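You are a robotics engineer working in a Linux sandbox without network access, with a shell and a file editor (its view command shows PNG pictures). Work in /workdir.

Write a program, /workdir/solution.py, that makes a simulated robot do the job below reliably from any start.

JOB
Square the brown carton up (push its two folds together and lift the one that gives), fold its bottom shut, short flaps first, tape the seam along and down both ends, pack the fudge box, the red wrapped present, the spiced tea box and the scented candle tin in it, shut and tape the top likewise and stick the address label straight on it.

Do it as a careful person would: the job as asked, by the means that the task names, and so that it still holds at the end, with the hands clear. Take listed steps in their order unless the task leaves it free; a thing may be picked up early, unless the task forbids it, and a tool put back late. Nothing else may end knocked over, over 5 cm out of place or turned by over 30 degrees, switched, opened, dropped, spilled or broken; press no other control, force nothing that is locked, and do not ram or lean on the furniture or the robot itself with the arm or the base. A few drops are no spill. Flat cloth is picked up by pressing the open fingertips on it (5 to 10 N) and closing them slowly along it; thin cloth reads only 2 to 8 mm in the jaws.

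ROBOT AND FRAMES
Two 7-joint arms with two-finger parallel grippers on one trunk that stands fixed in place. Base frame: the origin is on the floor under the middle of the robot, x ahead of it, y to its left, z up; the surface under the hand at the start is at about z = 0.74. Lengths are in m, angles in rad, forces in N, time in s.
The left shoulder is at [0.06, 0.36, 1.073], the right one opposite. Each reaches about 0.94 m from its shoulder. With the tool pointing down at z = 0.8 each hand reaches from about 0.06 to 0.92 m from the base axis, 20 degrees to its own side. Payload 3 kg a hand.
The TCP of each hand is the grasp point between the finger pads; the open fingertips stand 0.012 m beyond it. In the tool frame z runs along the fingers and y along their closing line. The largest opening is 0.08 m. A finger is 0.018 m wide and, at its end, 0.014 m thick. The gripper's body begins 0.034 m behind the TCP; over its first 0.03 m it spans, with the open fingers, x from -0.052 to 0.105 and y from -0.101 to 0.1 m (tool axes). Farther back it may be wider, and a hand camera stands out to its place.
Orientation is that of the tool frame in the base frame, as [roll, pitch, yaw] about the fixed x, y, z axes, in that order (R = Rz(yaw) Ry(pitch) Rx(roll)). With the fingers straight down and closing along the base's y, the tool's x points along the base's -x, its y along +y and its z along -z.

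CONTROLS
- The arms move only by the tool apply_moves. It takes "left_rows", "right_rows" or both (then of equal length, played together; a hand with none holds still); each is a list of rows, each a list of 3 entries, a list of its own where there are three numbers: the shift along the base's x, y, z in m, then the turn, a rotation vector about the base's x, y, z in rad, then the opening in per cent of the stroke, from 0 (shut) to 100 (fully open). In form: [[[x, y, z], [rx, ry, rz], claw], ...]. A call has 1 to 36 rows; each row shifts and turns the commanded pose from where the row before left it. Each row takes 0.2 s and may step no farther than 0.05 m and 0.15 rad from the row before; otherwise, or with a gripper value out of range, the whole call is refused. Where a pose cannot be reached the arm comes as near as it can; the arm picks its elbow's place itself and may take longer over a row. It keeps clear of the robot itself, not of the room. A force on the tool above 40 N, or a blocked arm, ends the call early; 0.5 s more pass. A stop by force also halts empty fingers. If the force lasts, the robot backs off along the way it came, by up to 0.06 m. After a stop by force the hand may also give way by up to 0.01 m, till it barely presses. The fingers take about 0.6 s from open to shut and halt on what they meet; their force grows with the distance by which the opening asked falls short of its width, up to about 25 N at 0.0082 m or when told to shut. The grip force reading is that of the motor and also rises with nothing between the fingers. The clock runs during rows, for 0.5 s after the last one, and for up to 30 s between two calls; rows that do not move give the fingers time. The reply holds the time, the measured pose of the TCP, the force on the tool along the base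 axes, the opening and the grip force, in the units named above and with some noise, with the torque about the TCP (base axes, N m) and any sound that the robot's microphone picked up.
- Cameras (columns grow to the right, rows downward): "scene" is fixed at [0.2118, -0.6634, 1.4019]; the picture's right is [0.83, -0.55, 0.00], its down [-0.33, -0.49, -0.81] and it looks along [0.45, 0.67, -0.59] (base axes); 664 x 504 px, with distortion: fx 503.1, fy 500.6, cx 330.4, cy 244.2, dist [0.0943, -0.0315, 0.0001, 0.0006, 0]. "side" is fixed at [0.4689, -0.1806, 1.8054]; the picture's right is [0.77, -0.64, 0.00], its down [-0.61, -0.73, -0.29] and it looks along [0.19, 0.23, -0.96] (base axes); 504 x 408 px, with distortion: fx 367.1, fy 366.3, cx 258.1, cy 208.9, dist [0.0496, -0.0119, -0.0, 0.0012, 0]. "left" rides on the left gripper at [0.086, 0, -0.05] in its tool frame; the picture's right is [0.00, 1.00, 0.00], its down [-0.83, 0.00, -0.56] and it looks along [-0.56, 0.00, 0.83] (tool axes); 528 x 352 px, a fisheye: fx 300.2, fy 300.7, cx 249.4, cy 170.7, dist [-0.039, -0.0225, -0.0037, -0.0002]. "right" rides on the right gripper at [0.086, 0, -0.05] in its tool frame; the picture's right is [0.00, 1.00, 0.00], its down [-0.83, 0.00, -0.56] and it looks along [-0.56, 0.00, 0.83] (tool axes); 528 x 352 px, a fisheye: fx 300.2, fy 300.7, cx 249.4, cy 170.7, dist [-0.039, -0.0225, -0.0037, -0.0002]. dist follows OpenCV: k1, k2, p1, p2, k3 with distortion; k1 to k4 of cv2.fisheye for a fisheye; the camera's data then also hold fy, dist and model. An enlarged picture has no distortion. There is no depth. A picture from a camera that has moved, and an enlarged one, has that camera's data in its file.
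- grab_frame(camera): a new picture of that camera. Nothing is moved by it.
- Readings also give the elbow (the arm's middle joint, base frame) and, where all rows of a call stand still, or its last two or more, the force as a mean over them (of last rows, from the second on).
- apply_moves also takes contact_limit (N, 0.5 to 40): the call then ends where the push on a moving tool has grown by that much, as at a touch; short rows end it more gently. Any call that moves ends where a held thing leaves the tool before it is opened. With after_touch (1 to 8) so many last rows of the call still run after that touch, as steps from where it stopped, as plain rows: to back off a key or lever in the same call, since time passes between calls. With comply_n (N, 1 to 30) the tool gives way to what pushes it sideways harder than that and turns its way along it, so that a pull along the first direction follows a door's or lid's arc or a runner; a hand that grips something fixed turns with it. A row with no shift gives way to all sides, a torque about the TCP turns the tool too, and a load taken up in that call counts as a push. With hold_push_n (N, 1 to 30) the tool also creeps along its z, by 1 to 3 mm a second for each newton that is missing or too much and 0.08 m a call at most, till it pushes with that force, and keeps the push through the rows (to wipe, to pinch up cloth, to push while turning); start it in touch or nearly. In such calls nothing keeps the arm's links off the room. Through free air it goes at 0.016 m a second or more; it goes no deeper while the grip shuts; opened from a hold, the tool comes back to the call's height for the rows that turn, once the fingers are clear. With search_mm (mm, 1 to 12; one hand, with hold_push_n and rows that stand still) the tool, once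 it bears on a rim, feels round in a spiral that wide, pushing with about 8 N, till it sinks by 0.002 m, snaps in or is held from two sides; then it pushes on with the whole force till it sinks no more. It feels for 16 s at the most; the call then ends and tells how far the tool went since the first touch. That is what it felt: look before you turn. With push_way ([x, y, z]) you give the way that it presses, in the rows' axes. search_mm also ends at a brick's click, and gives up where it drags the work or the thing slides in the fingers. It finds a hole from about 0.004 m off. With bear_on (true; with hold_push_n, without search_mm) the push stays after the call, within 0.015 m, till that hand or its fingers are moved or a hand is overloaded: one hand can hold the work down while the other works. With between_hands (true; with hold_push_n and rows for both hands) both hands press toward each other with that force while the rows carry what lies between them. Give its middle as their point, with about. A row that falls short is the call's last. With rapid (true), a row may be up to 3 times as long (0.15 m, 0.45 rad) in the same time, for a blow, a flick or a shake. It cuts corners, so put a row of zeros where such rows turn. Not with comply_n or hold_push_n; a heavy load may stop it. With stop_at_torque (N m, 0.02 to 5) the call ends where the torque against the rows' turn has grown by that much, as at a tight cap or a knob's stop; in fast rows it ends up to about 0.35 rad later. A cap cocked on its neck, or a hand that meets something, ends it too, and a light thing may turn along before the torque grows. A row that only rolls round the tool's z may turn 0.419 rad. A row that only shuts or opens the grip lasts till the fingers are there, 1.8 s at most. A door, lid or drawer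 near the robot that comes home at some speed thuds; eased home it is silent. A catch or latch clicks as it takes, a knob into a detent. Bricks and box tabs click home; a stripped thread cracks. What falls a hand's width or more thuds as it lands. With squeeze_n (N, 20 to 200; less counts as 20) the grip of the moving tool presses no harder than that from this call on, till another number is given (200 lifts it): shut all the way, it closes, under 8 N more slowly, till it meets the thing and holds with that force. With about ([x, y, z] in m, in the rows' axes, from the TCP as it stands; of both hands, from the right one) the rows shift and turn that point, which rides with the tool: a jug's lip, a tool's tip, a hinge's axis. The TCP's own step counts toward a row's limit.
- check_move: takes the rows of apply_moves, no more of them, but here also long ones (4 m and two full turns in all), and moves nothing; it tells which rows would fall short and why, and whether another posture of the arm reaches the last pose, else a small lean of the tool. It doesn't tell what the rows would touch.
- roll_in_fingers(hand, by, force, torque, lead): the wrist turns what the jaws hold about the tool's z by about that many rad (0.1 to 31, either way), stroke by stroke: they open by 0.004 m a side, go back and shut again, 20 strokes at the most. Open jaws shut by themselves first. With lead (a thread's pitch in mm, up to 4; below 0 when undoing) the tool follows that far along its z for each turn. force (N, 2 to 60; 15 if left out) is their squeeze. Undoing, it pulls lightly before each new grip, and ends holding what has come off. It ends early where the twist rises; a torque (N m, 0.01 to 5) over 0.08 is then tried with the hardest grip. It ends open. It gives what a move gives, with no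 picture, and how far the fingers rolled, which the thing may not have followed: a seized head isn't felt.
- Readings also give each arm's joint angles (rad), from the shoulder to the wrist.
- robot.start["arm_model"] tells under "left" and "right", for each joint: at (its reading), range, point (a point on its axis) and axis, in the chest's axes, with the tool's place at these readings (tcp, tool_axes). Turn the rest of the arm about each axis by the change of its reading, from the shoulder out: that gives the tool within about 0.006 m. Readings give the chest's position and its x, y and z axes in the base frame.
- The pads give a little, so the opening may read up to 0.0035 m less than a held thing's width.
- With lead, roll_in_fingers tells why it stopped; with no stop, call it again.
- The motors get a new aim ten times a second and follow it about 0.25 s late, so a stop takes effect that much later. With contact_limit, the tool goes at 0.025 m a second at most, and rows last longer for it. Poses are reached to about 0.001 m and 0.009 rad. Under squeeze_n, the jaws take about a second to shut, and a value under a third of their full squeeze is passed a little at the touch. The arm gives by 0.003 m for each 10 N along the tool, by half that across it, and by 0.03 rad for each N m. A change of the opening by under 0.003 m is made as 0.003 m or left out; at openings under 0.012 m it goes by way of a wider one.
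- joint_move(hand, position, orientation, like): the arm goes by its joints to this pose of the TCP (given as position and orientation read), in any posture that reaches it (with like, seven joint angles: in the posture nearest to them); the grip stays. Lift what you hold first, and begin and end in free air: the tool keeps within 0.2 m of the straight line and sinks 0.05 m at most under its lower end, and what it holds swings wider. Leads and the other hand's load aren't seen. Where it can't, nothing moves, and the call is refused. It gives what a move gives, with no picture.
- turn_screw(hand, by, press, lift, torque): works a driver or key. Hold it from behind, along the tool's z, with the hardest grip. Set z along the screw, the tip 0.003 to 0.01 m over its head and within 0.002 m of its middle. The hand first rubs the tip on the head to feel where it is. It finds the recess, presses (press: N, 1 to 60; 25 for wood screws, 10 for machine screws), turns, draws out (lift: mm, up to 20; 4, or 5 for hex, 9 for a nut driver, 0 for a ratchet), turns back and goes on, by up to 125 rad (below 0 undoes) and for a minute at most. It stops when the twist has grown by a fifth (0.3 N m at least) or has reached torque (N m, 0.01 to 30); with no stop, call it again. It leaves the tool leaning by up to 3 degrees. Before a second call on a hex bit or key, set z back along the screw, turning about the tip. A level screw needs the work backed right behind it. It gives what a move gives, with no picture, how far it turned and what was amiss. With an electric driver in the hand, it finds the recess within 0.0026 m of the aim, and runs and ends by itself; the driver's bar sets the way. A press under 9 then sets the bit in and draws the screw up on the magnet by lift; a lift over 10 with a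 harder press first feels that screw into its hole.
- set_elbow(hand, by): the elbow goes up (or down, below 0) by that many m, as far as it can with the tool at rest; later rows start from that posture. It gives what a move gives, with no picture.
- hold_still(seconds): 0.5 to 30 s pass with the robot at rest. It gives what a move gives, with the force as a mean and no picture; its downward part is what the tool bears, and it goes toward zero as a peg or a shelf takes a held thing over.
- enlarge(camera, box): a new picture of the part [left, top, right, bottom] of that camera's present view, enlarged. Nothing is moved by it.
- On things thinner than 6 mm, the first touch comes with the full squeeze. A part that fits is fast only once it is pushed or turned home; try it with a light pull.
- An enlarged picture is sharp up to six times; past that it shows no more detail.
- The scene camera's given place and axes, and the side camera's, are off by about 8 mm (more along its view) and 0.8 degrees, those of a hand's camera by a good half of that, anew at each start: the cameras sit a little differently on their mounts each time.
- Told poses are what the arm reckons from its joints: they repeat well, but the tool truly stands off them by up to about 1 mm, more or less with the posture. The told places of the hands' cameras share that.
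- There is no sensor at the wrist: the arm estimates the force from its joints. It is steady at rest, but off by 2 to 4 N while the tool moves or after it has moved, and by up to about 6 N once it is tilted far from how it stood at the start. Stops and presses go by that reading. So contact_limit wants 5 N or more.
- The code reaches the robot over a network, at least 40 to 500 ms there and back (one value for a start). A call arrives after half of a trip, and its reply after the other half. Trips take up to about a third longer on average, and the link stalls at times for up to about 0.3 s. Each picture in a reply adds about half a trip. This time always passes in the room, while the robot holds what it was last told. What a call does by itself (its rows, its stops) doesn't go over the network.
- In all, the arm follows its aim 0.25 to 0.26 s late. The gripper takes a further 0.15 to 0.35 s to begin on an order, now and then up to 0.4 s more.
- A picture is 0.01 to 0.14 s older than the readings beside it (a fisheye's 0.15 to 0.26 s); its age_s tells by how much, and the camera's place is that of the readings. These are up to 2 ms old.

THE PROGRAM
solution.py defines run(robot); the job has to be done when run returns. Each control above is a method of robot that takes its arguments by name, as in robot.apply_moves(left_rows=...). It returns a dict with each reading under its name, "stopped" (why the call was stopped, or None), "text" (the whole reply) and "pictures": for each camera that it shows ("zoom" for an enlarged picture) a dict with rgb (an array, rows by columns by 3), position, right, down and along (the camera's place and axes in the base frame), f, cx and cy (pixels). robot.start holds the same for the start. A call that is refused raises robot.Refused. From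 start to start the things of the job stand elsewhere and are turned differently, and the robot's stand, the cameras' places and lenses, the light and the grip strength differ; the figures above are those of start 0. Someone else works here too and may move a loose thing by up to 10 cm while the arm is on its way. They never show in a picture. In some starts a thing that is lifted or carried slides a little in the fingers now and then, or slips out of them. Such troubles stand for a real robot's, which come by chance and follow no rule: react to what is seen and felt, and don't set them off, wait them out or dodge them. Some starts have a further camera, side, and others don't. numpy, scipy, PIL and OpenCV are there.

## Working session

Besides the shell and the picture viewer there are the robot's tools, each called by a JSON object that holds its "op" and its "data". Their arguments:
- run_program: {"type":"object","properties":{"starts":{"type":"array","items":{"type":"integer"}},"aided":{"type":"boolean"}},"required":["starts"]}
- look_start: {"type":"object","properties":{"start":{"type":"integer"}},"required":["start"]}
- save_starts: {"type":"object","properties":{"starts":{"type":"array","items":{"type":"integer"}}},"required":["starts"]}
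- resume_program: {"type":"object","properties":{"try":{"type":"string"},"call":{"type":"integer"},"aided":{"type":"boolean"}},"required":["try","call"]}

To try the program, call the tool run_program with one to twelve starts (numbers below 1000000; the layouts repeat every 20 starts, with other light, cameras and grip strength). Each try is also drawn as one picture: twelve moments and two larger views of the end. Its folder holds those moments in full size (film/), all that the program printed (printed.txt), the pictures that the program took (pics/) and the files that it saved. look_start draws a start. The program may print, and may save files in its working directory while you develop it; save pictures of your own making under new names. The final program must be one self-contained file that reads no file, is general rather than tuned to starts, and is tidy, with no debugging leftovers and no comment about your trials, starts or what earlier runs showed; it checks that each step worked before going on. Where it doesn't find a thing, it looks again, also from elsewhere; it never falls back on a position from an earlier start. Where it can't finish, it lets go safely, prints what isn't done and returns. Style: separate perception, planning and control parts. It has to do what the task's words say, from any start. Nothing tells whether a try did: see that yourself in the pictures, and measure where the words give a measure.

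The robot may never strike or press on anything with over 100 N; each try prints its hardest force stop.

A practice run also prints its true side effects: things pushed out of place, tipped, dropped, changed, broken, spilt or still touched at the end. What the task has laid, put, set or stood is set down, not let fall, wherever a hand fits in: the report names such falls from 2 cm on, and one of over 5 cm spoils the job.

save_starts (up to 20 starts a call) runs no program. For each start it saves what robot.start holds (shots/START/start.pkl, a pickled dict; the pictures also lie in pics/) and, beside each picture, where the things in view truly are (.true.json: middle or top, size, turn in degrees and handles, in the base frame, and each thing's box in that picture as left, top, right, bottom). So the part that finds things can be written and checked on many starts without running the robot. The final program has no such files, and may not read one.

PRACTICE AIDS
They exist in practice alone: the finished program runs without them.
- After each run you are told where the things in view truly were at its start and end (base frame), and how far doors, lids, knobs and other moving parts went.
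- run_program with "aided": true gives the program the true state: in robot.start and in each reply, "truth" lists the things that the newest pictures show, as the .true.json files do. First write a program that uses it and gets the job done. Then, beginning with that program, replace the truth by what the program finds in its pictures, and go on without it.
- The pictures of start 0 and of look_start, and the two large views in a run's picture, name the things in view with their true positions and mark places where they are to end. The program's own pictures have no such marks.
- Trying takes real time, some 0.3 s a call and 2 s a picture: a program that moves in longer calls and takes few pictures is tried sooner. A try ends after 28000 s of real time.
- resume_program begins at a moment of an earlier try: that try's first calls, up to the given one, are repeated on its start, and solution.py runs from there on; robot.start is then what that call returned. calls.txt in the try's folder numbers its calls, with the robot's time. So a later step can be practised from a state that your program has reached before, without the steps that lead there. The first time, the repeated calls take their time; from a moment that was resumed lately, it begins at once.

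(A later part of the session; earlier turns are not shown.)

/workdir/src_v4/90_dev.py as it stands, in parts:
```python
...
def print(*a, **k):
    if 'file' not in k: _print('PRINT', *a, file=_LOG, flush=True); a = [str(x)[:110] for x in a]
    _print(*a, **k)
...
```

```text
truly, at the start (base frame, m): brown carton middle [0.658, -0.061, 0.742], turned -83.0 degrees; fudge box middle [0.624, 0.208, 0.761], turned -3.0 degrees; brown carton inside top [0.614, -0.066, 0.818], turned -83.0 degrees; red wrapped present middle [0.529, 0.304, 0.763], turned -1.0 degrees; spiced tea box middle [0.629, 0.3, 0.765], turned 2.0 degrees; scented candle tin middle [0.526, 0.21, 0.764], turned -91.0 degrees; address label middle [0.76, 0.195, 0.815], turned -74.0 degrees; brown carton back bottom flap middle [0.587, -0.22, 0.751], turned to 0.0 degrees (shut 90.0, open 0.0); brown carton right bottom flap middle [0.595, -0.255, 0.744], turned to -0.0 degrees (shut 90.0, open 0.0); brown carton front bottom flap middle [0.57, -0.071, 0.742], turned to 0.0 degrees (shut 90.0, open 0.0); brown carton back wall middle [0.675, -0.21, 0.751], turned to 178.0 degrees (shut 90.0, open 0.0); brown carton left bottom flap middle [0.57, -0.036, 0.748], turned to 0.0 degrees (shut 90.0, open 0.0); brown carton right wall middle [0.68, -0.245, 0.744], turned to 2.0 degrees (shut 90.0, open 0.0); plywood mat middle [0.578, 0.255, 0.743], turned -91.0 degrees; brown carton left wall middle [0.654, -0.026, 0.748], turned to 2.0 degrees (shut 90.0, open 0.0); red tape gun middle [0.655, -0.399, 0.769], turned 9.0 degrees
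truly, at the end (base frame, m): brown carton middle [0.615, -0.016, 0.792], turned -9.0 degrees; fudge box middle [0.672, -0.108, 0.762], turned -99.0 degrees; brown carton inside top [0.603, -0.092, 0.748], turned -9.0 degrees; red wrapped present middle [0.541, -0.087, 0.764], turned -100.0 degrees; spiced tea box middle [0.602, -0.115, 0.762], turned -99.0 degrees; scented candle tin middle [0.612, -0.05, 0.762], turned 170.0 degrees; address label middle [0.611, -0.057, 0.845], turned -99.0 degrees; red tape gun middle [0.658, -0.4, 0.769], turned 8.0 degrees; brown carton front top flap middle [0.609, -0.054, 0.843], turned to 90.3 degrees (shut 90.0, open 0.0); brown carton left top flap middle [0.533, -0.08, 0.839], turned to 90.0 degrees (shut 90.0, open 0.0); brown carton back top flap middle [0.602, -0.131, 0.843], turned to 90.2 degrees (shut 90.0, open 0.0); brown carton back wall middle [0.596, -0.169, 0.792], turned to 91.8 degrees (shut 90.0, open 0.0); brown carton right top flap middle [0.678, -0.105, 0.839], turned to 90.0 degrees (shut 90.0, open 0.0); brown carton left wall middle [0.495, -0.076, 0.792], turned to 88.2 degrees (shut 90.0, open 0.0); brown carton right wall middle [0.716, -0.11, 0.792], turned to 88.2 degrees (shut 90.0, open 0.0); brown carton back bottom flap middle [0.602, -0.131, 0.742], turned to 90.0 degrees (shut 90.0, open 0.0)
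truly, parts that move: brown carton back bottom flap turns from 90 (shut) to 0 (open) degrees: 0 at the start, -62.7 to 90.3 on the way, 90 at the end; brown carton right bottom flap turns from 90 (shut) to 0 (open) degrees: -0 at the start, -0 to 125.2 on the way, 89.7 at the end; brown carton front bottom flap turns from 90 (shut) to 0 (open) degrees: 0 at the start, -79 to 90.3 on the way, 90 at the end; brown carton back wall turns from 90 (shut) to 0 (open) degrees: 178 at the start, 45 to 178 on the way, 91.8 at the end; brown carton left bottom flap turns from 90 (shut) to 0 (open) degrees: 0 at the start, 0 to 123.2 on the way, 89.7 at the end; brown carton right wall turns from 90 (shut) to 0 (open) degrees: 2 at the start, 2 to 135 on the way, 88.2 at the end; brown carton left wall turns from 90 (shut) to 0 (open) degrees: 2 at the start, 2 to 135 on the way, 88.2 at the end; brown carton right top flap turns from 90 (shut) to 0 (open) degrees: -0 at the start, -73.8 to 125.4 on the way, 90 at the end
Trouble: a pose was out of reach
Fault: the near flap stands at -1 degrees instead of -63
Trouble: a pose was out of reach
Fault: the near flap stands at -40 degrees instead of -63
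Trouble: a pose was out of reach

start 63: the program ran to its end; ended at 420 s after 195 calls; force stops 0; side effects: none; picture: runs/078_start63/film.png
truly, at the start (base frame, m): brown carton middle [0.643, -0.07, 0.742], turned -95.0 degrees; fudge box middle [0.635, 0.2, 0.761], turned -9.0 degrees; brown carton inside top [0.599, -0.067, 0.818], turned -95.0 degrees; red wrapped present middle [0.549, 0.305, 0.763], turned -7.0 degrees; spiced tea box middle [0.648, 0.291, 0.765], turned -4.0 degrees; scented candle tin middle [0.538, 0.212, 0.764], turned -97.0 degrees; address label middle [0.77, 0.196, 0.815], turned -85.0 degrees; plywood mat middle [0.593, 0.251, 0.743], turned -97.0 degrees; brown carton back bottom flap middle [0.542, -0.212, 0.751], turned to 0.0 degrees (shut 90.0, open 0.0); brown carton back wall middle [0.63, -0.22, 0.751], turned to 178.0 degrees (shut 90.0, open 0.0); brown carton front bottom flap middle [0.555, -0.063, 0.742], turned to 0.0 degrees (shut 90.0, open 0.0); brown carton left bottom flap middle [0.562, -0.028, 0.748], turned to 0.0 degrees (shut 90.0, open 0.0); brown carton right bottom flap middle [0.543, -0.247, 0.744], turned to -0.0 degrees (shut 90.0, open 0.0); brown carton left wall middle [0.646, -0.035, 0.748], turned to 2.0 degrees (shut 90.0, open 0.0); label feeder middle [0.796, 0.198, 0.777], turned -85.0 degrees; brown carton right wall middle [0.627, -0.255, 0.744], turned to 2.0 degrees (shut 90.0, open 0.0)
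truly, at the end (base frame, m): brown carton middle [0.614, -0.013, 0.792], turned -10.0 degrees; fudge box middle [0.635, 0.2, 0.761], turned -9.0 degrees; brown carton inside top [0.601, -0.088, 0.748], turned -10.0 degrees; red wrapped present middle [0.549, 0.305, 0.763], turned -7.0 degrees; spiced tea box middle [0.648, 0.291, 0.765], turned -4.0 degrees; scented candle tin middle [0.538, 0.212, 0.764], turned -97.0 degrees; address label middle [0.77, 0.196, 0.815], turned -85.0 degrees; brown carton back top flap middle [0.588, -0.199, 0.86], turned to -63.3 degrees (shut 90.0, open 0.0); brown carton front top flap middle [0.62, 0.021, 0.861], turned to -62.7 degrees (shut 90.0, open 0.0); brown carton left top flap middle [0.469, -0.066, 0.868], turned to -41.2 degrees (shut 90.0, open 0.0); brown carton right top flap middle [0.738, -0.112, 0.869], turned to -38.6 degrees (shut 90.0, open 0.0); brown carton back wall middle [0.594, -0.165, 0.792], turned to 92.5 degrees (shut 90.0, open 0.0); brown carton left wall middle [0.494, -0.07, 0.792], turned to 87.5 degrees (shut 90.0, open 0.0); brown carton right wall middle [0.714, -0.109, 0.792], turned to 87.5 degrees (shut 90.0, open 0.0); brown carton back bottom flap middle [0.6, -0.128, 0.742], turned to 90.2 degrees (shut 90.0, open 0.0); brown carton left bottom flap middle [0.532, -0.075, 0.746], turned to 89.9 degrees (shut 90.0, open 0.0)
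truly, parts that move: brown carton back bottom flap turns from 90 (shut) to 0 (open) degrees: 0 at the start, -63.2 to 90.3 on the way, 90.2 at the end; brown carton back wall turns from 90 (shut) to 0 (open) degrees: 178 at the start, 45.3 to 178 on the way, 92.5 at the end; brown carton front bottom flap turns from 90 (shut) to 0 (open) degrees: 0 at the start, -79.1 to 90.3 on the way, 90.3 at the end; brown carton left bottom flap turns from 90 (shut) to 0 (open) degrees: 0 at the start, 0 to 125.6 on the way, 89.9 at the end; brown carton right bottom flap turns from 90 (shut) to 0 (open) degrees: -0 at the start, -0 to 124.3 on the way, 89.9 at the end; brown carton left wall turns from 90 (shut) to 0 (open) degrees: 2 at the start, 2 to 134.7 on the way, 87.5 at the end; brown carton right wall turns from 90 (shut) to 0 (open) degrees: 2 at the start, 2 to 134.7 on the way, 87.5 at the end; brown carton back top flap turns from 90 (shut) to 0 (open) degrees: 0 at the start, -63.4 to 1.5 on the way, -63.3 at the end
Trouble: a pose was out of reach
Fault: the near flap stands at -2 degrees instead of -63
Trouble: a pose was out of reach
Fault: the near flap stands at -41 degrees instead of -63
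Trouble: a pose was out of reach
Fault: the far flap stands at -39 degrees instead of -63
Failure('the far flap stands at -39 degrees instead of -63')

start 64: the program ran to its end; ended at 927 s after 408 calls; force stops 0; side effects: none; picture: runs/078_start64/film.png
truly, at the start (base frame, m): brown carton middle [0.634, -0.049, 0.742], turned -101.0 degrees; fudge box middle [0.63, 0.202, 0.761], turned -14.0 degrees; brown carton inside top [0.59, -0.041, 0.818], turned -101.0 degrees; red wrapped present middle [0.553, 0.314, 0.763], turned -12.0 degrees; spiced tea box middle [0.651, 0.292, 0.765], turned -9.0 degrees; scented candle tin middle [0.534, 0.222, 0.764], turned -102.0 degrees; address label middle [0.763, 0.218, 0.815], turned -95.0 degrees; brown carton back bottom flap middle [0.517, -0.179, 0.751], turned to 0.0 degrees (shut 90.0, open 0.0); brown carton back wall middle [0.604, -0.196, 0.751], turned to 178.0 degrees (shut 90.0, open 0.0); brown carton right bottom flap middle [0.514, -0.214, 0.744], turned to -0.0 degrees (shut 90.0, open 0.0); brown carton right wall middle [0.597, -0.231, 0.744], turned to 2.0 degrees (shut 90.0, open 0.0); brown carton back top flap middle [0.691, -0.214, 0.751], turned to 0.0 degrees (shut 90.0, open 0.0); brown carton front bottom flap middle [0.547, -0.032, 0.742], turned to 0.0 degrees (shut 90.0, open 0.0); brown carton right top flap middle [0.681, -0.247, 0.744], turned to -0.0 degrees (shut 90.0, open 0.0); brown carton left bottom flap middle [0.558, 0.002, 0.748], turned to 0.0 degrees (shut 90.0, open 0.0); brown carton left wall middle [0.641, -0.015, 0.748], turned to 2.0 degrees (shut 90.0, open 0.0)
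truly, at the end (base frame, m): brown carton middle [0.625, -0.012, 0.792], turned -10.0 degrees; fudge box middle [0.681, -0.103, 0.762], turned -100.0 degrees; brown carton inside top [0.612, -0.087, 0.748], turned -10.0 degrees; red wrapped present middle [0.547, -0.077, 0.764], turned -100.0 degrees; spiced tea box middle [0.611, -0.109, 0.762], turned -101.0 degrees; scented candle tin middle [0.624, -0.044, 0.762], turned 159.0 degrees; address label middle [0.62, -0.053, 0.845], turned -100.0 degrees; red tape gun middle [0.657, -0.407, 0.769], turned 13.0 degrees; brown carton front top flap middle [0.618, -0.049, 0.843], turned to 90.3 degrees (shut 90.0, open 0.0); brown carton left top flap middle [0.542, -0.073, 0.839], turned to 90.0 degrees (shut 90.0, open 0.0); brown carton back top flap middle [0.611, -0.126, 0.843], turned to 90.2 degrees (shut 90.0, open 0.0); brown carton right top flap middle [0.687, -0.102, 0.839], turned to 90.0 degrees (shut 90.0, open 0.0); brown carton back wall middle [0.604, -0.164, 0.792], turned to 92.5 degrees (shut 90.0, open 0.0); brown carton left wall middle [0.505, -0.068, 0.792], turned to 87.5 degrees (shut 90.0, open 0.0); brown carton right wall middle [0.725, -0.108, 0.792], turned to 87.5 degrees (shut 90.0, open 0.0); brown carton front bottom flap middle [0.618, -0.049, 0.742], turned to 90.0 degrees (shut 90.0, open 0.0)
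truly, parts that move: brown carton back bottom flap turns from 90 (shut) to 0 (open) degrees: 0 at the start, -61.8 to 90.3 on the way, 90 at the end; brown carton back wall turns from 90 (shut) to 0 (open) degrees: 178 at the start, 45 to 178 on the way, 92.5 at the end; brown carton right bottom flap turns from 90 (shut) to 0 (open) degrees: -0 at the start, -0 to 124.2 on the way, 89.7 at the end; brown carton right wall turns from 90 (shut) to 0 (open) degrees: 2 at the start, 2 to 135 on the way, 87.5 at the end; brown carton back top flap turns from 90 (shut) to 0 (open) degrees: 0 at the start, -62.5 to 90.3 on the way, 90.2 at the end; brown carton front bottom flap turns from 90 (shut) to 0 (open) degrees: 0 at the start, -79.5 to 90.3 on the way, 90 at the end; brown carton right top flap turns from 90 (shut) to 0 (open) degrees: -0 at the start, -82.2 to 125.4 on the way, 90 at the end; brown carton left bottom flap turns from 90 (shut) to 0 (open) degrees: 0 at the start, 0 to 126.4 on the way, 89.7 at the end
Trouble: a pose was out of reach
Fault: the far flap stands at -38 degrees instead of -63
Trouble: a pose was out of reach
Fault: the far flap stands at -37 degrees instead of -63
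Trouble: a pose was out of reach
Trouble: a pose was out of reach
Fault: the fudge box is not in the carton
Trouble: stopped in row 19 (right hand): the held thing left the tool; the commanded pose is now the measured

start 65: the program ran to its end; ended at 763 s after 351 calls; force stops 0; side effects: none; picture: runs/078_start65/film.png
truly, at the start (base frame, m): brown carton middle [0.651, -0.068, 0.742], turned -91.0 degrees; fudge box middle [0.633, 0.206, 0.761], turned 1.0 degrees; brown carton inside top [0.606, -0.067, 0.818], turned -91.0 degrees; red wrapped present middle [0.53, 0.295, 0.763], turned 3.0 degrees; spiced tea box middle [0.63, 0.298, 0.765], turned 6.0 degrees; scented candle tin middle [0.535, 0.201, 0.764], turned -87.0 degrees; address label middle [0.74, 0.208, 0.815], turned -93.0 degrees; plywood mat middle [0.582, 0.249, 0.743], turned -87.0 degrees; brown carton back wall middle [0.649, -0.218, 0.751], turned to 178.0 degrees (shut 90.0, open 0.0); brown carton right wall middle [0.648, -0.253, 0.744], turned to 2.0 degrees (shut 90.0, open 0.0); brown carton back bottom flap middle [0.56, -0.216, 0.751], turned to 0.0 degrees (shut 90.0, open 0.0); brown carton back top flap middle [0.737, -0.219, 0.751], turned to 0.0 degrees (shut 90.0, open 0.0); brown carton right bottom flap middle [0.563, -0.251, 0.744], turned to -0.0 degrees (shut 90.0, open 0.0); red tape gun middle [0.653, -0.401, 0.769], turned 10.0 degrees; sponge middle [0.28, 0.588, 0.876]; brown carton front bottom flap middle [0.562, -0.066, 0.742], turned to 0.0 degrees (shut 90.0, open 0.0)
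truly, at the end (base frame, m): brown carton middle [0.626, -0.014, 0.792], turned -10.0 degrees; fudge box middle [0.68, -0.106, 0.762], turned -101.0 degrees; brown carton inside top [0.613, -0.089, 0.748], turned -10.0 degrees; red wrapped present middle [0.55, -0.081, 0.764], turned -96.0 degrees; spiced tea box middle [0.613, -0.114, 0.762], turned -99.0 degrees; scented candle tin middle [0.623, -0.048, 0.762], turned 173.0 degrees; address label middle [0.621, -0.054, 0.845], turned -100.0 degrees; red tape gun middle [0.655, -0.401, 0.769], turned 10.0 degrees; brown carton front top flap middle [0.62, -0.051, 0.843], turned to 90.3 degrees (shut 90.0, open 0.0); brown carton left top flap middle [0.543, -0.076, 0.839], turned to 90.0 degrees (shut 90.0, open 0.0); brown carton back top flap middle [0.612, -0.128, 0.843], turned to 90.2 degrees (shut 90.0, open 0.0); brown carton back wall middle [0.605, -0.166, 0.792], turned to 92.1 degrees (shut 90.0, open 0.0); brown carton right top flap middle [0.688, -0.104, 0.839], turned to 90.0 degrees (shut 90.0, open 0.0); brown carton left wall middle [0.505, -0.071, 0.792], turned to 87.9 degrees (shut 90.0, open 0.0); brown carton right wall middle [0.726, -0.109, 0.792], turned to 87.9 degrees (shut 90.0, open 0.0); brown carton back bottom flap middle [0.612, -0.128, 0.742], turned to 90.0 degrees (shut 90.0, open 0.0)
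truly, parts that move: brown carton back wall turns from 90 (shut) to 0 (open) degrees: 178 at the start, 45 to 178 on the way, 92.1 at the end; brown carton right wall turns from 90 (shut) to 0 (open) degrees: 2 at the start, 2 to 135 on the way, 87.9 at the end; brown carton back bottom flap turns from 90 (shut) to 0 (open) degrees: 0 at the start, -61.7 to 90.3 on the way, 90 at the end; brown carton back top flap turns from 90 (shut) to 0 (open) degrees: 0 at the start, -63.1 to 90.3 on the way, 90.2 at the end; brown carton right bottom flap turns from 90 (shut) to 0 (open) degrees: -0 at the start, -0 to 122.6 on the way, 89.7 at the end; brown carton front bottom flap turns from 90 (shut) to 0 (open) degrees: 0 at the start, -78.7 to 90.3 on the way, 90 at the end; brown carton left bottom flap turns from 90 (shut) to 0 (open) degrees: 0 at the start, 0 to 123.1 on the way, 89.7 at the end; brown carton left wall turns from 90 (shut) to 0 (open) degrees: 2 at the start, 2 to 135 on the way, 87.9 at the end
Trouble: a pose was out of reach
Fault: the near flap stands at -0 degrees instead of -63
Trouble: a pose was out of reach
Trouble: a pose was out of reach
Fault: the fudge box is not in the carton
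```

```bash
cd /workdir; grep -h "out of reach" runs/078_start*/log.txt | grep -v PRINT | sed -e 's/^[0-9]* t[0-9]* \([a-z_]*:[0-9]*\).*\(out of reach\)/\1 \2/' | sed -e 's/[0-9]\.[0-9]*/N/g' | cut -c1-220 | sort | uniq -c | sort -rn | head -20; grep -h "out of reach" runs/078_start40/log.txt runs/078_start53/log.txt | sed -e 's/|.*out of reach/out of reach/' | cut -c1-330 | head; cat tools/ik.py | head -60
```

```text
    161 look:1168 out of reach, approached as far as the arm can: row 1 (row 1: the arm is stretched; short by N m and N rad)
    103 withdraw:1163 out of reach, approached as far as the arm can: row 1 (row 1: the arm is stretched; short by N m and N rad)
     96 withdraw:1163 out of reach, approached as far as the arm can: row 1 (row 1: the arm would meet the other arm; short by N m and N rad)
     11 spread_flaps:1303 out of reach, approached as far as the arm can: row 1 (row 1: the arm is stretched; short by N m and N rad)
     11 spread_flaps:1302 out of reach, approached as far as the arm can: row 1 (row 1: the arm would meet the other arm; short by N m and N rad)
     10 withdraw:1163 out of reach, approached as far as the arm can: row 3 (row 3: the arm is stretched; short by N m and N rad)
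      9 withdraw:1163 out of reach, approached as far as the arm can: row 2 (row 2: the arm is stretched; short by N m and N rad)
      7 spread_flaps:1303 out of reach, approached as far as the arm can: row 9 (row 9: the arm is stretched; short by N m and N rad)
      7 spread_flaps:1302 out of reach, approached as far as the arm can: row 1 (row 1: the arm is stretched; short by N m and N rad)
      6 spread_flaps:1303 out of reach, approached as far as the arm can: row 8 (row 8: the arm is stretched; short by N m and N rad)
      6 carry_in:1542 out of reach, approached as far as the arm can: row 1 (row 1: the arm is stretched; short by N m and N rad)
      5 withdraw:1163 out of reach, approached as far as the arm can: row 6 (row 6: the arm would meet the other arm; short by N m and N rad)
      4 withdraw:1163 out of reach, approached as far as the arm can: row 7 (row 7: the arm would meet the other arm; short by N m and N rad)
      4 withdraw:1163 out of reach, approached as far as the arm can: row 4 (row 4: the arm is stretched; short by N m and N rad)
      4 spread_flaps:1302 out of reach, approached as far as the arm can: row 2 (row 2: the arm would meet the other arm; short by N m and N rad)
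      4 draw_tape:1444 out of reach, approached as far as the arm can: row 25 (row 25: the arm would meet the robot's body; short by N m and N rad)
      4 draw_tape:1444 out of reach, approached as far as the arm can: row 1 (row 1: the arm would meet the robot's body; short by N m and N rad)
      3 spread_flaps:1302 out of reach, approached as far as the arm can: row 15 (row 15: the arm would meet the other arm; short by N m and N rad)
      2 withdraw:1163 out of reach, approached as far as the arm can: row 5 (row 5: the arm would meet the other arm; short by N m and N rad)
      2 draw_tape:1444 out of reach, approached as far as the arm can: row 25 (row 25: the arm would meet the robot's body; short by N m and N rad) heard: rip
145 t397 spread_flaps:1302 L[0, -2, 0] o56.0 R[0, 0, 0] o56.0 q-0.02 g0 out of reach, approached as far as the arm can: row 15 (row 15: the arm would meet the other arm; short by 0.006 m and 0.052 rad)
146 t398 spread_flaps:1302 L[-1, -2, 0] o56.0 R[-1, 1, -1] o56.0 q-0.18 g0 out of reach, approached as far as the arm can: row 1 (row 1: the arm would meet the other arm; short by 0.011 m and 0.087 rad)
147 t401 spread_flaps:1302 L[0, -2, 0] o56.0 R[0, 0, 0] o56.0 q-0.05 g0 out of reach, approached as far as the arm can: row 2 (row 2: the arm would meet the other arm; short by 0.009 m and 0.087 rad)
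148 t402 spread_flaps:1302 L[-1, -2, 0] o56.0 R[0, 0, 0] o56.0 q-0.07 g0 out of reach, approached as far as the arm can: row 1 (row 1: the arm would meet the other arm; short by 0.018 m and 0.035 rad)
PRINT Trouble: a pose was out of reach
155 t418 spread_flaps:1303 L[0, -1, 5] o55.8 R[-1, 2, 3] o55.7 q0.05 g0 out of reach, approached as far as the arm can: row 8 (row 8: the arm is stretched; short by 0.009 m and 0.0 rad)
156 t419 spread_flaps:1303 L[1, -1, 3] o56.0 R[0, 3, 4] o55.7 q0.04 g0 out of reach, approached as far as the arm can: row 1 (row 1: the arm is stretched; short by 0.02 m and 0.0 rad)
PRINT Trouble: a pose was out of reach
157 t421 withdraw:1163 L[0, -2, 1] o56.0 R[0, 0, 1] o56.0 q-0.02 g0 out of reach, approached as far as the arm can: row 6 (row 6: the arm would meet the other arm; short by 0.014 m and 0.0 rad)
158 t422 withdraw:1163 L[0, -2, 1] o56.0 R[0, 0, 1] o56.0 q0.00 g0 out of reach, approached as far as the arm can: row 1 (row 1: the arm would meet the other arm; short by 0.017 m and 0.0 rad)
import pickle, sys, numpy as np
exec(open('/workdir/tools/rect.py').read())
S=pickle.load(open('/workdir/shots/9/start.pkl','rb')); AM=S['arm_model']; CH=np.array([0,0,1.0728])
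def fk(h,q,full=False):
    m=AM[h]; R=np.eye(3); t=np.zeros(3); pts=[]; ax=[]
    for p,a,q0,qi in zip(m['point'],m['axis'],m['at'],q):
        p=np.array(p); a=unit(a); pts.append(R@p+t+CH); ax.append(R@a)
        Ri=Rot.from_rotvec(a*(qi-q0)).as_matrix(); t=t+R@(p-Ri@p); R=R@Ri
    P=R@np.array(m['tcp'])+t+CH; Rt=R@np.array(m['tool_axes']).T
    return (P,Rt,np.array(pts),np.array(ax)) if full else (P,Rt)
def ik(h,q,p,R,it=30):
    q=np.array(q,float); lo,hi=np.array(AM[h]['range']).T
    for _ in range(it):
        P,Rt,pts,ax=fk(h,q,True); e=np.r_[p-P,0.3*Rot.from_matrix(R@Rt.T).as_rotvec()]
        J=np.vstack([np.cross(ax,P-pts).T,0.3*ax.T]); Jp=J.T@np.linalg.inv(J@J.T+1e-4*np.eye(6))
        u=(q-(lo+hi)/2)/((hi-lo)/2); g=-0.1*u**7-0.01*np.array([q[0],0,q[2],0,0,0,0])
        dq=Jp@e+(np.eye(7)-Jp@J)@g; q=np.clip(q+dq*min(1,0.2/np.abs(dq).max()),lo,hi)
    return q,np.linalg.norm(e)
def track(h,poses,q=None,verbose=True):
    q=np.array(AM[h]['at'] if q is None else q); p,R=fk(h,q)
    for tag,p1,R1 in poses:
        dr=Rot.from_matrix(R1@R.T).as_rotvec(); n=int(max(np.linalg.norm(p1-p)/0.04,np.linalg.norm(dr)/0.13))+1; w=0
        for k in range(1,n+1):
            q,e=ik(h,q,p+(p1-p)*k/n,Rot.from_rotvec(dr*k/n).as_matrix()@R,8); w=max(w,e)
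        p,R=np.asarray(p1,float),R1; pts=fk(h,q,True)[2]
        if verbose: print(h[0],tag,np.round(q,2),'err%.0f'%(w*1000),'elbow',np.round(pts[3],2),'wrist',np.round(pts[4],2))
    return q
```

```bash
cd /workdir; for r in 40 46 53 58 61; do echo == $r; grep "out of reach\|PRINT" runs/078_start$r/log.txt | grep -v "look:\|withdraw:" | sed -e 's/ L\[.*out of reach, approached as far as the arm can://' | cut -c1-150 | head -12; done; grep -h "draw_tape.*out of reach" runs/078_start*/log.txt | sed -e 's/ L\[.*out of reach, approached as far as the arm can://' | cut -c1-150; grep -l "draw_tape.*out of reach" runs/078_start*/log.txt; sed -n 1542p solution.py; sed -n 1444p solution.py
```

```text
== 40
145 t397 spread_flaps:1302 row 15 (row 15: the arm would meet the other arm; short by 0.006 m and 0.052 rad)
146 t398 spread_flaps:1302 row 1 (row 1: the arm would meet the other arm; short by 0.011 m and 0.087 rad)
147 t401 spread_flaps:1302 row 2 (row 2: the arm would meet the other arm; short by 0.009 m and 0.087 rad)
148 t402 spread_flaps:1302 row 1 (row 1: the arm would meet the other arm; short by 0.018 m and 0.035 rad)
PRINT Trouble: a pose was out of reach
PRINT Fault: the near flap stands at -1 degrees instead of -63
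155 t418 spread_flaps:1303 row 8 (row 8: the arm is stretched; short by 0.009 m and 0.0 rad)
156 t419 spread_flaps:1303 row 1 (row 1: the arm is stretched; short by 0.02 m and 0.0 rad)
PRINT Trouble: a pose was out of reach
PRINT Fault: the far flap stands at 55 degrees instead of -63
186 t454 spread_flaps:1302 row 1 (row 1: the arm is stretched; short by 0.023 m and 0.0 rad)
PRINT Trouble: a pose was out of reach
== 46
145 t357 spread_flaps:1303 row 8 (row 8: the arm is stretched; short by 0.008 m and 0.0 rad)
146 t358 spread_flaps:1303 row 1 (row 1: the arm is stretched; short by 0.02 m and 0.0 rad)
PRINT Trouble: a pose was out of reach
PRINT Fault: the far flap stands at -38 degrees instead of -63
176 t387 spread_flaps:1302 row 1 (row 1: the arm is stretched; short by 0.022 m and 0.0 rad)
PRINT Trouble: a pose was out of reach
PRINT Fault: the far flap stands at -39 degrees instead of -63
186 t403 spread_flaps:1303 row 7 (row 7: the arm is stretched; short by 0.006 m and 0.0 rad)
187 t404 spread_flaps:1303 row 1 (row 1: the arm is stretched; short by 0.017 m and 0.0 rad)
PRINT Trouble: a pose was out of reach
PRINT Fault: the far flap stands at -38 degrees instead of -63
PRINT Failure('the far flap stands at -38 degrees instead of -63')
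== 53
107 t271 draw_tape:1444 row 25 (row 25: the arm would meet the robot's body; short by 0.012 m and 0.07 rad) heard: rip
108 t272 draw_tape:1444 row 1 (row 1: the arm would meet the robot's body; short by 0.011 m and 0.07 rad)
146 t372 spread_flaps:1303 row 9 (row 9: the arm is stretched; short by 0.01 m and 0.0 rad)
147 t373 spread_flaps:1303 row 1 (row 1: the arm is stretched; short by 0.019 m and 0.0 rad)
PRINT Trouble: a pose was out of reach
177 t403 carry_in:1542 row 1 (row 1: the arm is stretched; short by 0.029 m and 0.0 rad)
PRINT Trouble: a pose was out of reach
PRINT Fault: the fudge box is not in the carton
== 58
111 t287 draw_tape:1444 row 25 (row 25: the arm would meet the robot's body; short by 0.007 m and 0.035 rad)
112 t288 draw_tape:1444 row 1 (row 1: the arm would meet the robot's body; short by 0.006 m and 0.035 rad)
149 t386 spread_flaps:1302 row 15 (row 15: the arm would meet the other arm; short by 0.004 m and 0.035 rad)
150 t387 spread_flaps:1302 row 1 (row 1: the arm would meet the other arm; short by 0.007 m and 0.052 rad)
152 t391 spread_flaps:1303 row 9 (row 9: the arm is stretched; short by 0.012 m and 0.0 rad)
PRINT Trouble: a pose was out of reach
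PRINT Fault: the near flap stands at -41 degrees instead of -63
182 t423 spread_flaps:1302 row 1 (row 1: the arm is stretched; short by 0.02 m and 0.0 rad)
PRINT Trouble: a pose was out of reach
== 61
109 t257 draw_tape:1444 row 25 (row 25: the arm would meet the robot's body; short by 0.007 m and 0.035 rad)
110 t258 draw_tape:1444 row 1 (row 1: the arm would meet the robot's body; short by 0.006 m and 0.035 rad)
150 t356 spread_flaps:1303 row 8 (row 8: the arm is stretched; short by 0.005 m and 0.0 rad)
151 t357 spread_flaps:1303 row 1 (row 1: the arm is stretched; short by 0.015 m and 0.0 rad)
PRINT Trouble: a pose was out of reach
181 t382 carry_in:1542 row 1 (row 1: the arm is stretched; short by 0.022 m and 0.0 rad)
PRINT Trouble: a pose was out of reach
PRINT Fault: the fudge box is not in the carton
107 t271 draw_tape:1444 row 25 (row 25: the arm would meet the robot's body; short by 0.012 m and 0.07 rad) heard: rip
108 t272 draw_tape:1444 row 1 (row 1: the arm would meet the robot's body; short by 0.011 m and 0.07 rad)
111 t287 draw_tape:1444 row 25 (row 25: the arm would meet the robot's body; short by 0.007 m and 0.035 rad)
112 t288 draw_tape:1444 row 1 (row 1: the arm would meet the robot's body; short by 0.006 m and 0.035 rad)
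110 t291 draw_tape:1444 row 25 (row 25: the arm would meet the robot's body; short by 0.007 m and 0.035 rad)
109 t257 draw_tape:1444 row 25 (row 25: the arm would meet the robot's body; short by 0.007 m and 0.035 rad)
110 t258 draw_tape:1444 row 1 (row 1: the arm would meet the robot's body; short by 0.006 m and 0.035 rad)
107 t266 draw_tape:1444 row 25 (row 25: the arm would meet the robot's body; short by 0.003 m and 0.017 rad) heard: rip
109 t268 draw_tape:1444 row 25 (row 25: the arm would meet the robot's body; short by 0.009 m and 0.052 rad)
110 t268 draw_tape:1444 row 1 (row 1: the arm would meet the robot's body; short by 0.008 m and 0.035 rad)
runs/078_start53/log.txt
runs/078_start58/log.txt
runs/078_start59/log.txt
runs/078_start61/log.txt
runs/078_start62/log.txt
runs/078_start63/log.txt
        arms.travel(right=park_pose('right'))
            arms.move(right=gun_path(carton, marks, step), wait=2)
```

```bash
cd /workdir; cat /tmp/c.py; for r in 40 46 53 56 58 59 60 61 62 63 64 65; do echo "== $r $(grep -m1 'fetch_gun.* g[1-9][0-9]' runs/078_start$r/log.txt | grep -o ' g[0-9]* ')"; grep "draw_tape:1444" runs/078_start$r/log.txt | sed -e 's/ t[0-9]* draw_tape:1444 L\[[^]]*\] o[0-9.]* / /' -e 's/ o[0-9.]* q/ q/' -e 's/ g[0-9]* |.*heard/ heard/' -e 's/ g[0-9]* |.*//' -e 's/, /,/g' | tr '\n' ';'; echo; done
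```

```text
import sys,cv2,glob,json,numpy as np
# crop the near-end looks of runs
ims=[]
for d in sys.argv[1:]:
    for f in sorted(glob.glob('/workdir/runs/%s/pics/*left.json'%d)):
        j=json.load(open(f)); a=np.array(j['along'])
        if abs(a[2]+0.574)<0.45 and abs(np.degrees(np.arctan2(a[1],a[0]))+50)<2.5:
            im=cv2.imread(f[:-4]+'png')[60:200,170:370]; im=cv2.resize(im,None,fx=1.5,fy=1.5,interpolation=cv2.INTER_CUBIC)
            cv2.putText(im,d[-2:]+' '+f[-13:-10],(3,13),0,0.45,(0,255,255),1); ims.append(im)
ims+=[ims[0]*0]*(-len(ims)%5)
cv2.imwrite('/tmp/m.png',np.vstack([np.hstack(ims[i:i+5]) for i in range(0,len(ims),5)]))
== 40  g21 
107 R[-6,0,-3] q0.58 heard: rip,rip;108 R[-3,0,-2] q0.58 heard: rip;109 R[-1,1,-1] q0.42;110 R[2,0,-2] q0.18 heard: snap;
== 46  g44 
107 R[-3,4,-7] q0.73 heard: rip;108 R[-6,2,-6] q0.69 heard: rip,rip;109 R[-1,2,-6] q0.80 heard: snap;110 R[2,0,-7] q0.26;
== 53  g20 
107 R[0,4,-5] q0.10 heard: rip;108 R[0,4,-5] q0.11;109 R[-4,4,-4] q0.41 heard: rip;110 R[-4,5,-3] q0.41 heard: rip;111 R[-1,2,-3] q0.13;112 R[0,3,-4] q-0.04 heard: snap;304 R[-5,3,-4] q0.40 heard: rip,rip;305 R[-3,3,-3] q0.39 heard: rip,snap,rip;306 R[-4,3,-3] q0.18;307 R[2,3,-5] q0.00 heard: snap;
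== 56  g32 
108 R[-10,2,-8] q0.01 heard: rip;109 R[-10,3,-8] q0.23 heard: rip,rip;110 R[-5,1,-8] q-0.12;111 R[-1,0,-9] q-0.22 heard: snap;
== 58  g28 
111 R[4,-2,-2] q0.29;112 R[3,-1,-2] q0.34;113 R[-6,2,0] q0.71 heard: rip;114 R[-5,2,0] q0.92 heard: rip;115 R[-1,1,1] q0.53;116 R[4,-2,-3] q0.15 heard: snap;303 R[-4,0,0] q0.79 heard: rip,rip;304 R[-5,0,1] q0.86 heard: rip,snap,rip;305 R[-4,-1,0] q0.52;306 R[3,-1,-2] q0.19 heard: snap;
== 59  g27 
110 R[2,2,-4] q0.31;111 R[-7,3,-2] q0.72 heard: rip;112 R[-9,4,-2] q0.83 heard: rip,rip;113 R[0,1,-6] q0.37;114 R[2,1,-4] q0.23 heard: snap;302 R[-4,4,-4] q0.56 heard: rip,rip;303 R[-6,4,-1] q0.87 heard: rip,rip,snap,rip;304 R[0,2,-4] q0.23 heard: rip;305 R[2,3,-5] q0.05 heard: snap;
== 60  g20 
106 R[-11,0,-3] q0.33 heard: rip,rip;107 R[-10,-2,-2] q0.51 heard: rip;108 R[-4,-2,-3] q-0.01;109 R[-3,-2,-5] q-0.12 heard: snap;
== 61  g29 
109 R[0,2,-6] q0.47;110 R[0,2,-7] q0.36;111 R[-10,4,-5] q0.97 heard: rip;112 R[-11,5,-4] q1.16 heard: rip,rip;113 R[0,1,-5] q0.56;114 R[1,2,-5] q0.30 heard: snap;302 R[-11,3,-6] q0.93 heard: rip,rip;303 R[-11,2,-4] q1.12 heard: rip,snap,rip;304 R[-5,3,-3] q0.89;305 R[1,1,-4] q0.40 heard: snap;
== 62  g42 
107 R[3,-1,-3] q0.19 heard: rip;108 R[-6,0,-3] q0.62 heard: rip;109 R[-9,0,-3] q0.84 heard: rip;110 R[-3,0,-4] q0.32;111 R[1,-1,-3] q0.23 heard: snap;313 R[-10,-1,-2] q0.81 heard: rip,rip;314 R[-6,0,-2] q0.82 heard: rip,snap,rip;315 R[-11,1,1] q0.76 heard: snap;316 R[1,-1,-3] q0.21;
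== 63  g27 
109 R[0,2,-5] q0.21;110 R[-1,3,-5] q0.07;111 R[-10,4,-4] q0.54 heard: rip;112 R[-9,3,-3] q0.49 heard: rip;113 R[-8,3,-1] q0.40 heard: snap;114 R[-1,2,-5] q-0.28;
== 64  g26 
110 R[-8,3,-5] q0.66 heard: rip,rip;111 R[-8,2,-2] q0.65 heard: rip;112 R[-4,2,-4] q0.20;113 R[0,0,-6] q-0.06 heard: snap;345 R[-6,2,-6] q0.41 heard: rip,rip;346 R[-6,0,-4] q0.66 heard: rip,snap,rip;347 R[-4,0,-3] q0.51;348 R[1,-2,-6] q-0.06 heard: snap;
== 65  g40 
109 R[-12,3,-2] q0.77 heard: rip,rip;110 R[-12,3,-2] q0.95 heard: rip;111 R[-6,1,-2] q0.34;112 R[0,0,-3] q0.09 heard: snap;309 R[-10,1,-2] q0.86 heard: rip,rip;310 R[-11,3,-2] q0.82 heard: rip,snap,rip;311 R[-11,2,1] q0.66;312 R[-2,0,-2] q0.11 heard: snap;
```

```bash
cd /workdir; python3 /tmp/c.py 078_start40 078_start46 078_start53 078_start56 078_start58 078_start59 078_start60 078_start61 078_start62 078_start63 078_start64 078_start65; python3 -c "
import cv2; print(cv2.imread('/tmp/m.png').shape)"
```

```text
(840, 1500, 3)
```

View /tmp/m.png

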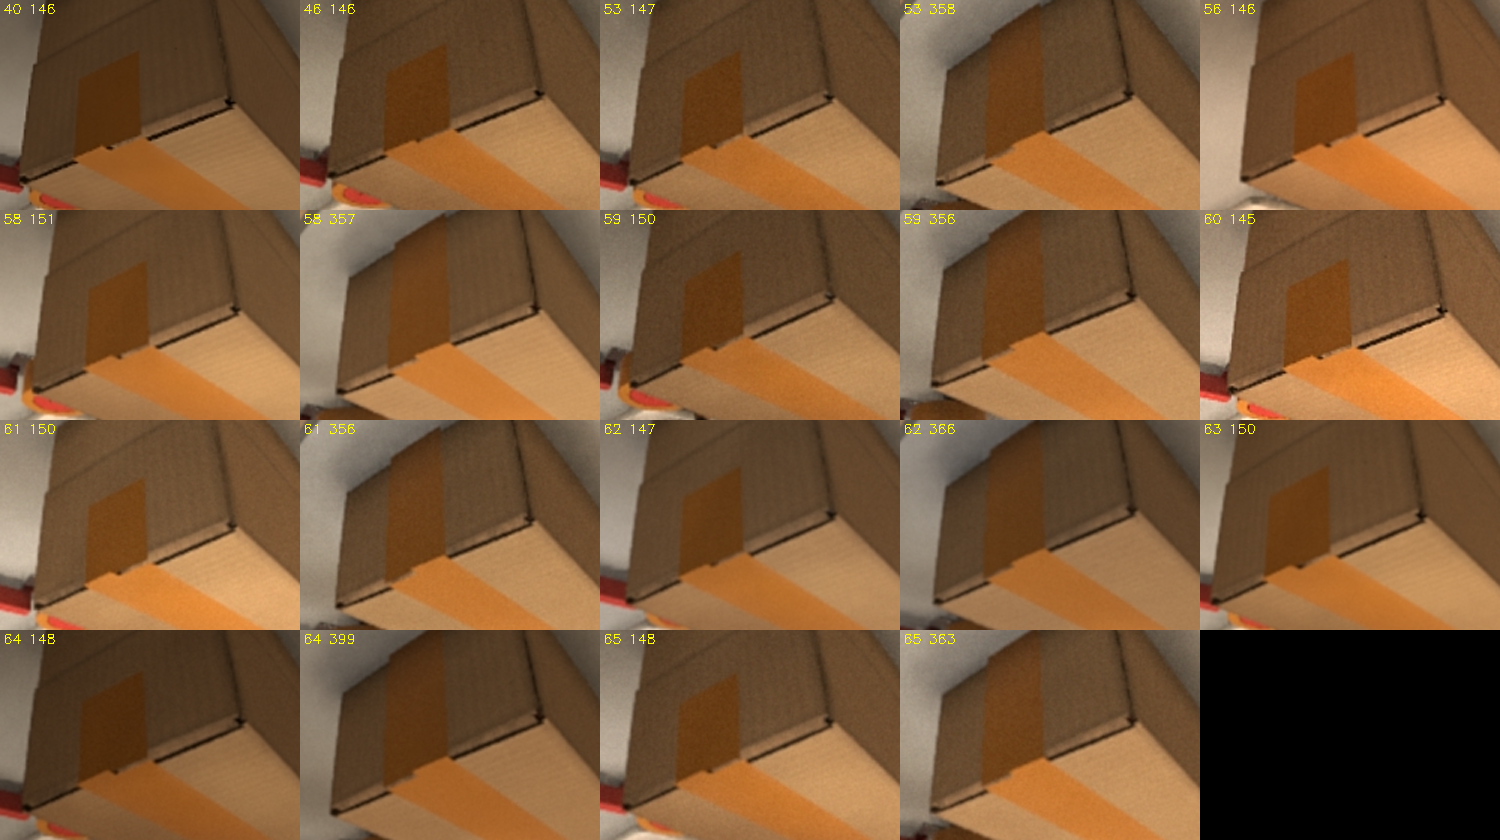

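```bash
cd /workdir; for d in $(ls -d runs/07[0-7]_start* runs/06[5-9]_start*); do if [ -f $d/log.txt ]; then s=$(grep "draw_tape" $d/log.txt | grep -o "^[0-9]* \|heard.*" | tr -d '\n' | sed -e 's/heard: //g; s/, /,/g' | grep -o "[0-9]* [a-z,]*snap[a-z,]*" | tr '\n' ';'); [ -n "$s" ] && echo "$(basename $d) $s"; fi; done | tail -40 | column -c 200; head -3 runs/078_start61/calls.txt; sed -n 300,308p runs/078_start61/calls.txt | cut -c1-200
```

```text
1 2.0 s apply_moves
2 2.1 s grab_frame
3 2.3 s grab_frame
300 631.0 s apply_moves
301 633.8 s apply_moves
302 640.4 s apply_moves
303 644.2 s apply_moves
304 647.4 s apply_moves
305 651.4 s apply_moves
306 655.7 s apply_moves
307 656.5 s apply_moves
308 662.9 s apply_movesbash: column: command not found
```

```bash
cd /workdir; for d in $(ls -d runs/07[0-7]_start* runs/06[0-9]_start*); do if [ -f $d/log.txt ]; then s=$(grep "draw_tape" $d/log.txt | grep -o "^[0-9]* \|heard.*" | tr -d '\n' | sed -e 's/heard: //g; s/, /,/g' | grep -o "[0-9]* [a-z,]*snap[a-z,]*" | tr '\n' ';'); [ -n "$s" ] && echo -n "$(basename $d | sed 's/_start/s/') $s  "; fi; done | fold -w 220; echo; cat src/22_eyes.py
```

```text
070s38 108 snap;  070s39 107 snap;273 rip,snap,rip;274 rip,snap;  070s41 115 snap;267 rip,rip,snap,rip;269 snap;  070s42 107 snap;260 rip,rip,snap,rip;261 snap;  070s43 108 snap;269 rip,rip,snap,rip;271 snap;  070s44 107
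 snap;256 rip,rip,snap,rip;258 snap;  070s45 110 snap;261 rip,rip,snap,rip;263 snap;  071s38 359 rip,rip,snap,rip;361 snap;  076s46 108 snap;258 rip,rip,snap,rip;259 snap;  076s53 133 snap;  076s54 110 snap;263 rip,rip,s
nap,rip;265 snap;  076s56 108 snap;259 rip,rip,snap,rip;261 snap;  077s53 125 snap;  


ITEM_COLOURS = {FUDGE.name: is_cream, PRESENT.name: is_red, TEA.name: is_green, CANDLE.name: is_blue}
# How a thing is searched for: its model, the height of its frame, how unsure that is and its range of yaw.
Target = namedtuple('Target', 'model level depth swing')


def target_of(thing):
    if thing == FLAT:
        return Target(Model(lambda: sheet_shape(*FLAT_SIZE), is_card), TABLE + 2 * BOARD, 0.002, 90)
    if thing == GUN:
        return Target(Model(gun_shape, is_red), GUN_HEIGHT, 0.001, 180)
    if thing == UPTURNED_GUN:
        return Target(Model(upturned_gun_shape, is_red), GUN_HEIGHT - 0.002, 0.002, 180)
    if thing == LABEL:
        return Target(Model(label_shape, is_white), LABEL_HEIGHT, 0.002, 75)
    shape = tin_shape(thing.width) if thing.round else box_shape(thing.length, thing.width, thing.height)
    return Target(Model(lambda: shape, ITEM_COLOURS[thing.name]), MAT_TOP - 0.002 + thing.height, 0.002,
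                  0 if thing.round else 90)


class Eyes:
    """Takes pictures with the hand cameras and turns them into places."""

    def __init__(self, arms):
        self.arms = arms
        self.mounts, self.whites = dict.fromkeys(HANDS, np.zeros(6)), dict.fromkeys(HANDS, np.zeros(3))

    def view(self, hand, picture=None):
        return View(hand, picture or self.arms.picture(hand), self.mounts[hand], self.whites[hand])

    def calibrate(self, views):
        """Learns each camera's mount and white from these views and returns them corrected."""
        self.mounts = find_mounts(views)
        for hand in HANDS:
            self.whites[hand] = table_white([self.view(hand, view.picture) for view in views if view.hand == hand])
        return [self.view(view.hand, view.picture) for view in views]

    @staticmethod
    def find(views, lies, near=None, reach=0.14, swing=180, level=None, least=0.69):
        """The place of a thing that lies in one of these ways, or None; without `near` the whole table is searched."""
        middle, yaw, reach = (near.p, near.yaw * (swing < 90), reach) if near else (TABLE_MIDDLE, 0, TABLE_REACH)
        sightings = {}
        for lie in lies:
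            target = target_of(lie)
            sighting = locate(views, target.model, (*middle[:2], level or target.level, yaw),
                              (0.01, 0.01, target.depth, min(5, target.swing)), reach, min(swing, target.swing))
            if convincing(sighting, least):
                sightings[lie] = sighting
        if not sightings:
            return None
        lie = max(sightings, key=lambda lie: merit(sightings[lie]))
        x, y, z, yaw = sightings[lie].pose
        if isinstance(lie, Item):
            return Place((x, y, np.clip(z, TABLE + lie.height, MAT_TOP + lie.height)), yaw, lie)
        return Place((x, y, TABLE if lie == FLAT else level or target_of(lie).level), yaw, lie)

    @staticmethod
    def carton(views, near):
        """The standing carton or None; `near` is how it is expected to be."""
        height = near.p[2] - TABLE
        flapped = Model(lambda *joints: carton_shape(height, *joints), is_card)
        taped = Model(lambda *joints: taped_shape(height, *joints), is_card)
        guess = (*near.p, near.yaw, near.shear, *(near.flaps[name] for name in FLAPS))
        spread = (0.01, 0.01, 0.002, 5, 5, *[3 if near.is_shut() else 10] * 4)
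        for reach, swing in ((0.03, 15), (0.13, 90)):
            best = locate(views, flapped, guess, spread, reach, swing)
            best = rescan(views, flapped, best, spread, (7, 8, 5, 6), range(-90, 91, 4))
            if near.is_shut():
                box = locate(views, taped, (*guess[:5], 0), (*spread[:5], 0.004), reach, swing)
                best = max(best, box._replace(pose=np.array([*box.pose[:5], *[SHUT] * 4])), key=merit)
            if convincing(best):
                return Carton((*best.pose[:2], near.p[2]), *best.pose[3:5], zip(FLAPS, best.pose[5:]))
        return None

    @staticmethod
    def bare_parts(views, carton):
        """Where the tape, which is more orange than the card beside it, is missing."""
        def taped_share(line, views):
            taped = np.zeros(len(line), bool)
            for view in views:
                pixels = view.project(np.array(line) + np.outer([0, -0.048, 0.048], carton.v)[:, None])
                orange = view.sample(view.colour, pixels)[..., :2].sum(-1)
                taped |= view.shows(pixels).all(0) & (orange[0] - orange[1:].mean(0) > 0.14)
            return taped.mean()

        parts = {'seam': taped_share([carton.at(along, 0, BOARD / 2) for along in np.linspace(-0.1, 0.1, 15)], views)}
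        for name, end in (('near end', -1), ('far end', 1)):
            line = [carton.at(end * (HALF_LONG + BOARD / 2), 0, -down) for down in np.linspace(0.01, 0.034, 5)]
            parts[name] = taped_share(line, [view for view in views if end * carton.local(view.p)[0] > HALF_LONG + 0.05])
        return [name for name, share in parts.items() if share < 0.75]

    @staticmethod
    def is_inside(views, item, carton):
        """Whether a patch of the item's colour shows within the carton's walls."""
        step = 0.004
        along, across = np.meshgrid(np.arange(-0.104, 0.105, step), np.arange(-0.068, 0.069, step))
        points = carton.p * [1, 1, 0] + np.outer(along, carton.u) + np.outer(across, carton.v) + (TABLE + 0.04) * Z
        shape = placed(carton_shape(carton.p[2] - TABLE, carton.shear, *(carton.flaps[name] for name in FLAPS)),
                       np.array([*carton.p, carton.yaw]))
        for view in views:
            pixels = view.project(points)
            coloured = ITEM_COLOURS[item.name](*view.sample(view.colour, pixels).T)
            if np.sum(coloured & view.shows(pixels) & ~hidden(view, shape, points)) * step ** 2 > 0.0006:
                return True
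        return False
```

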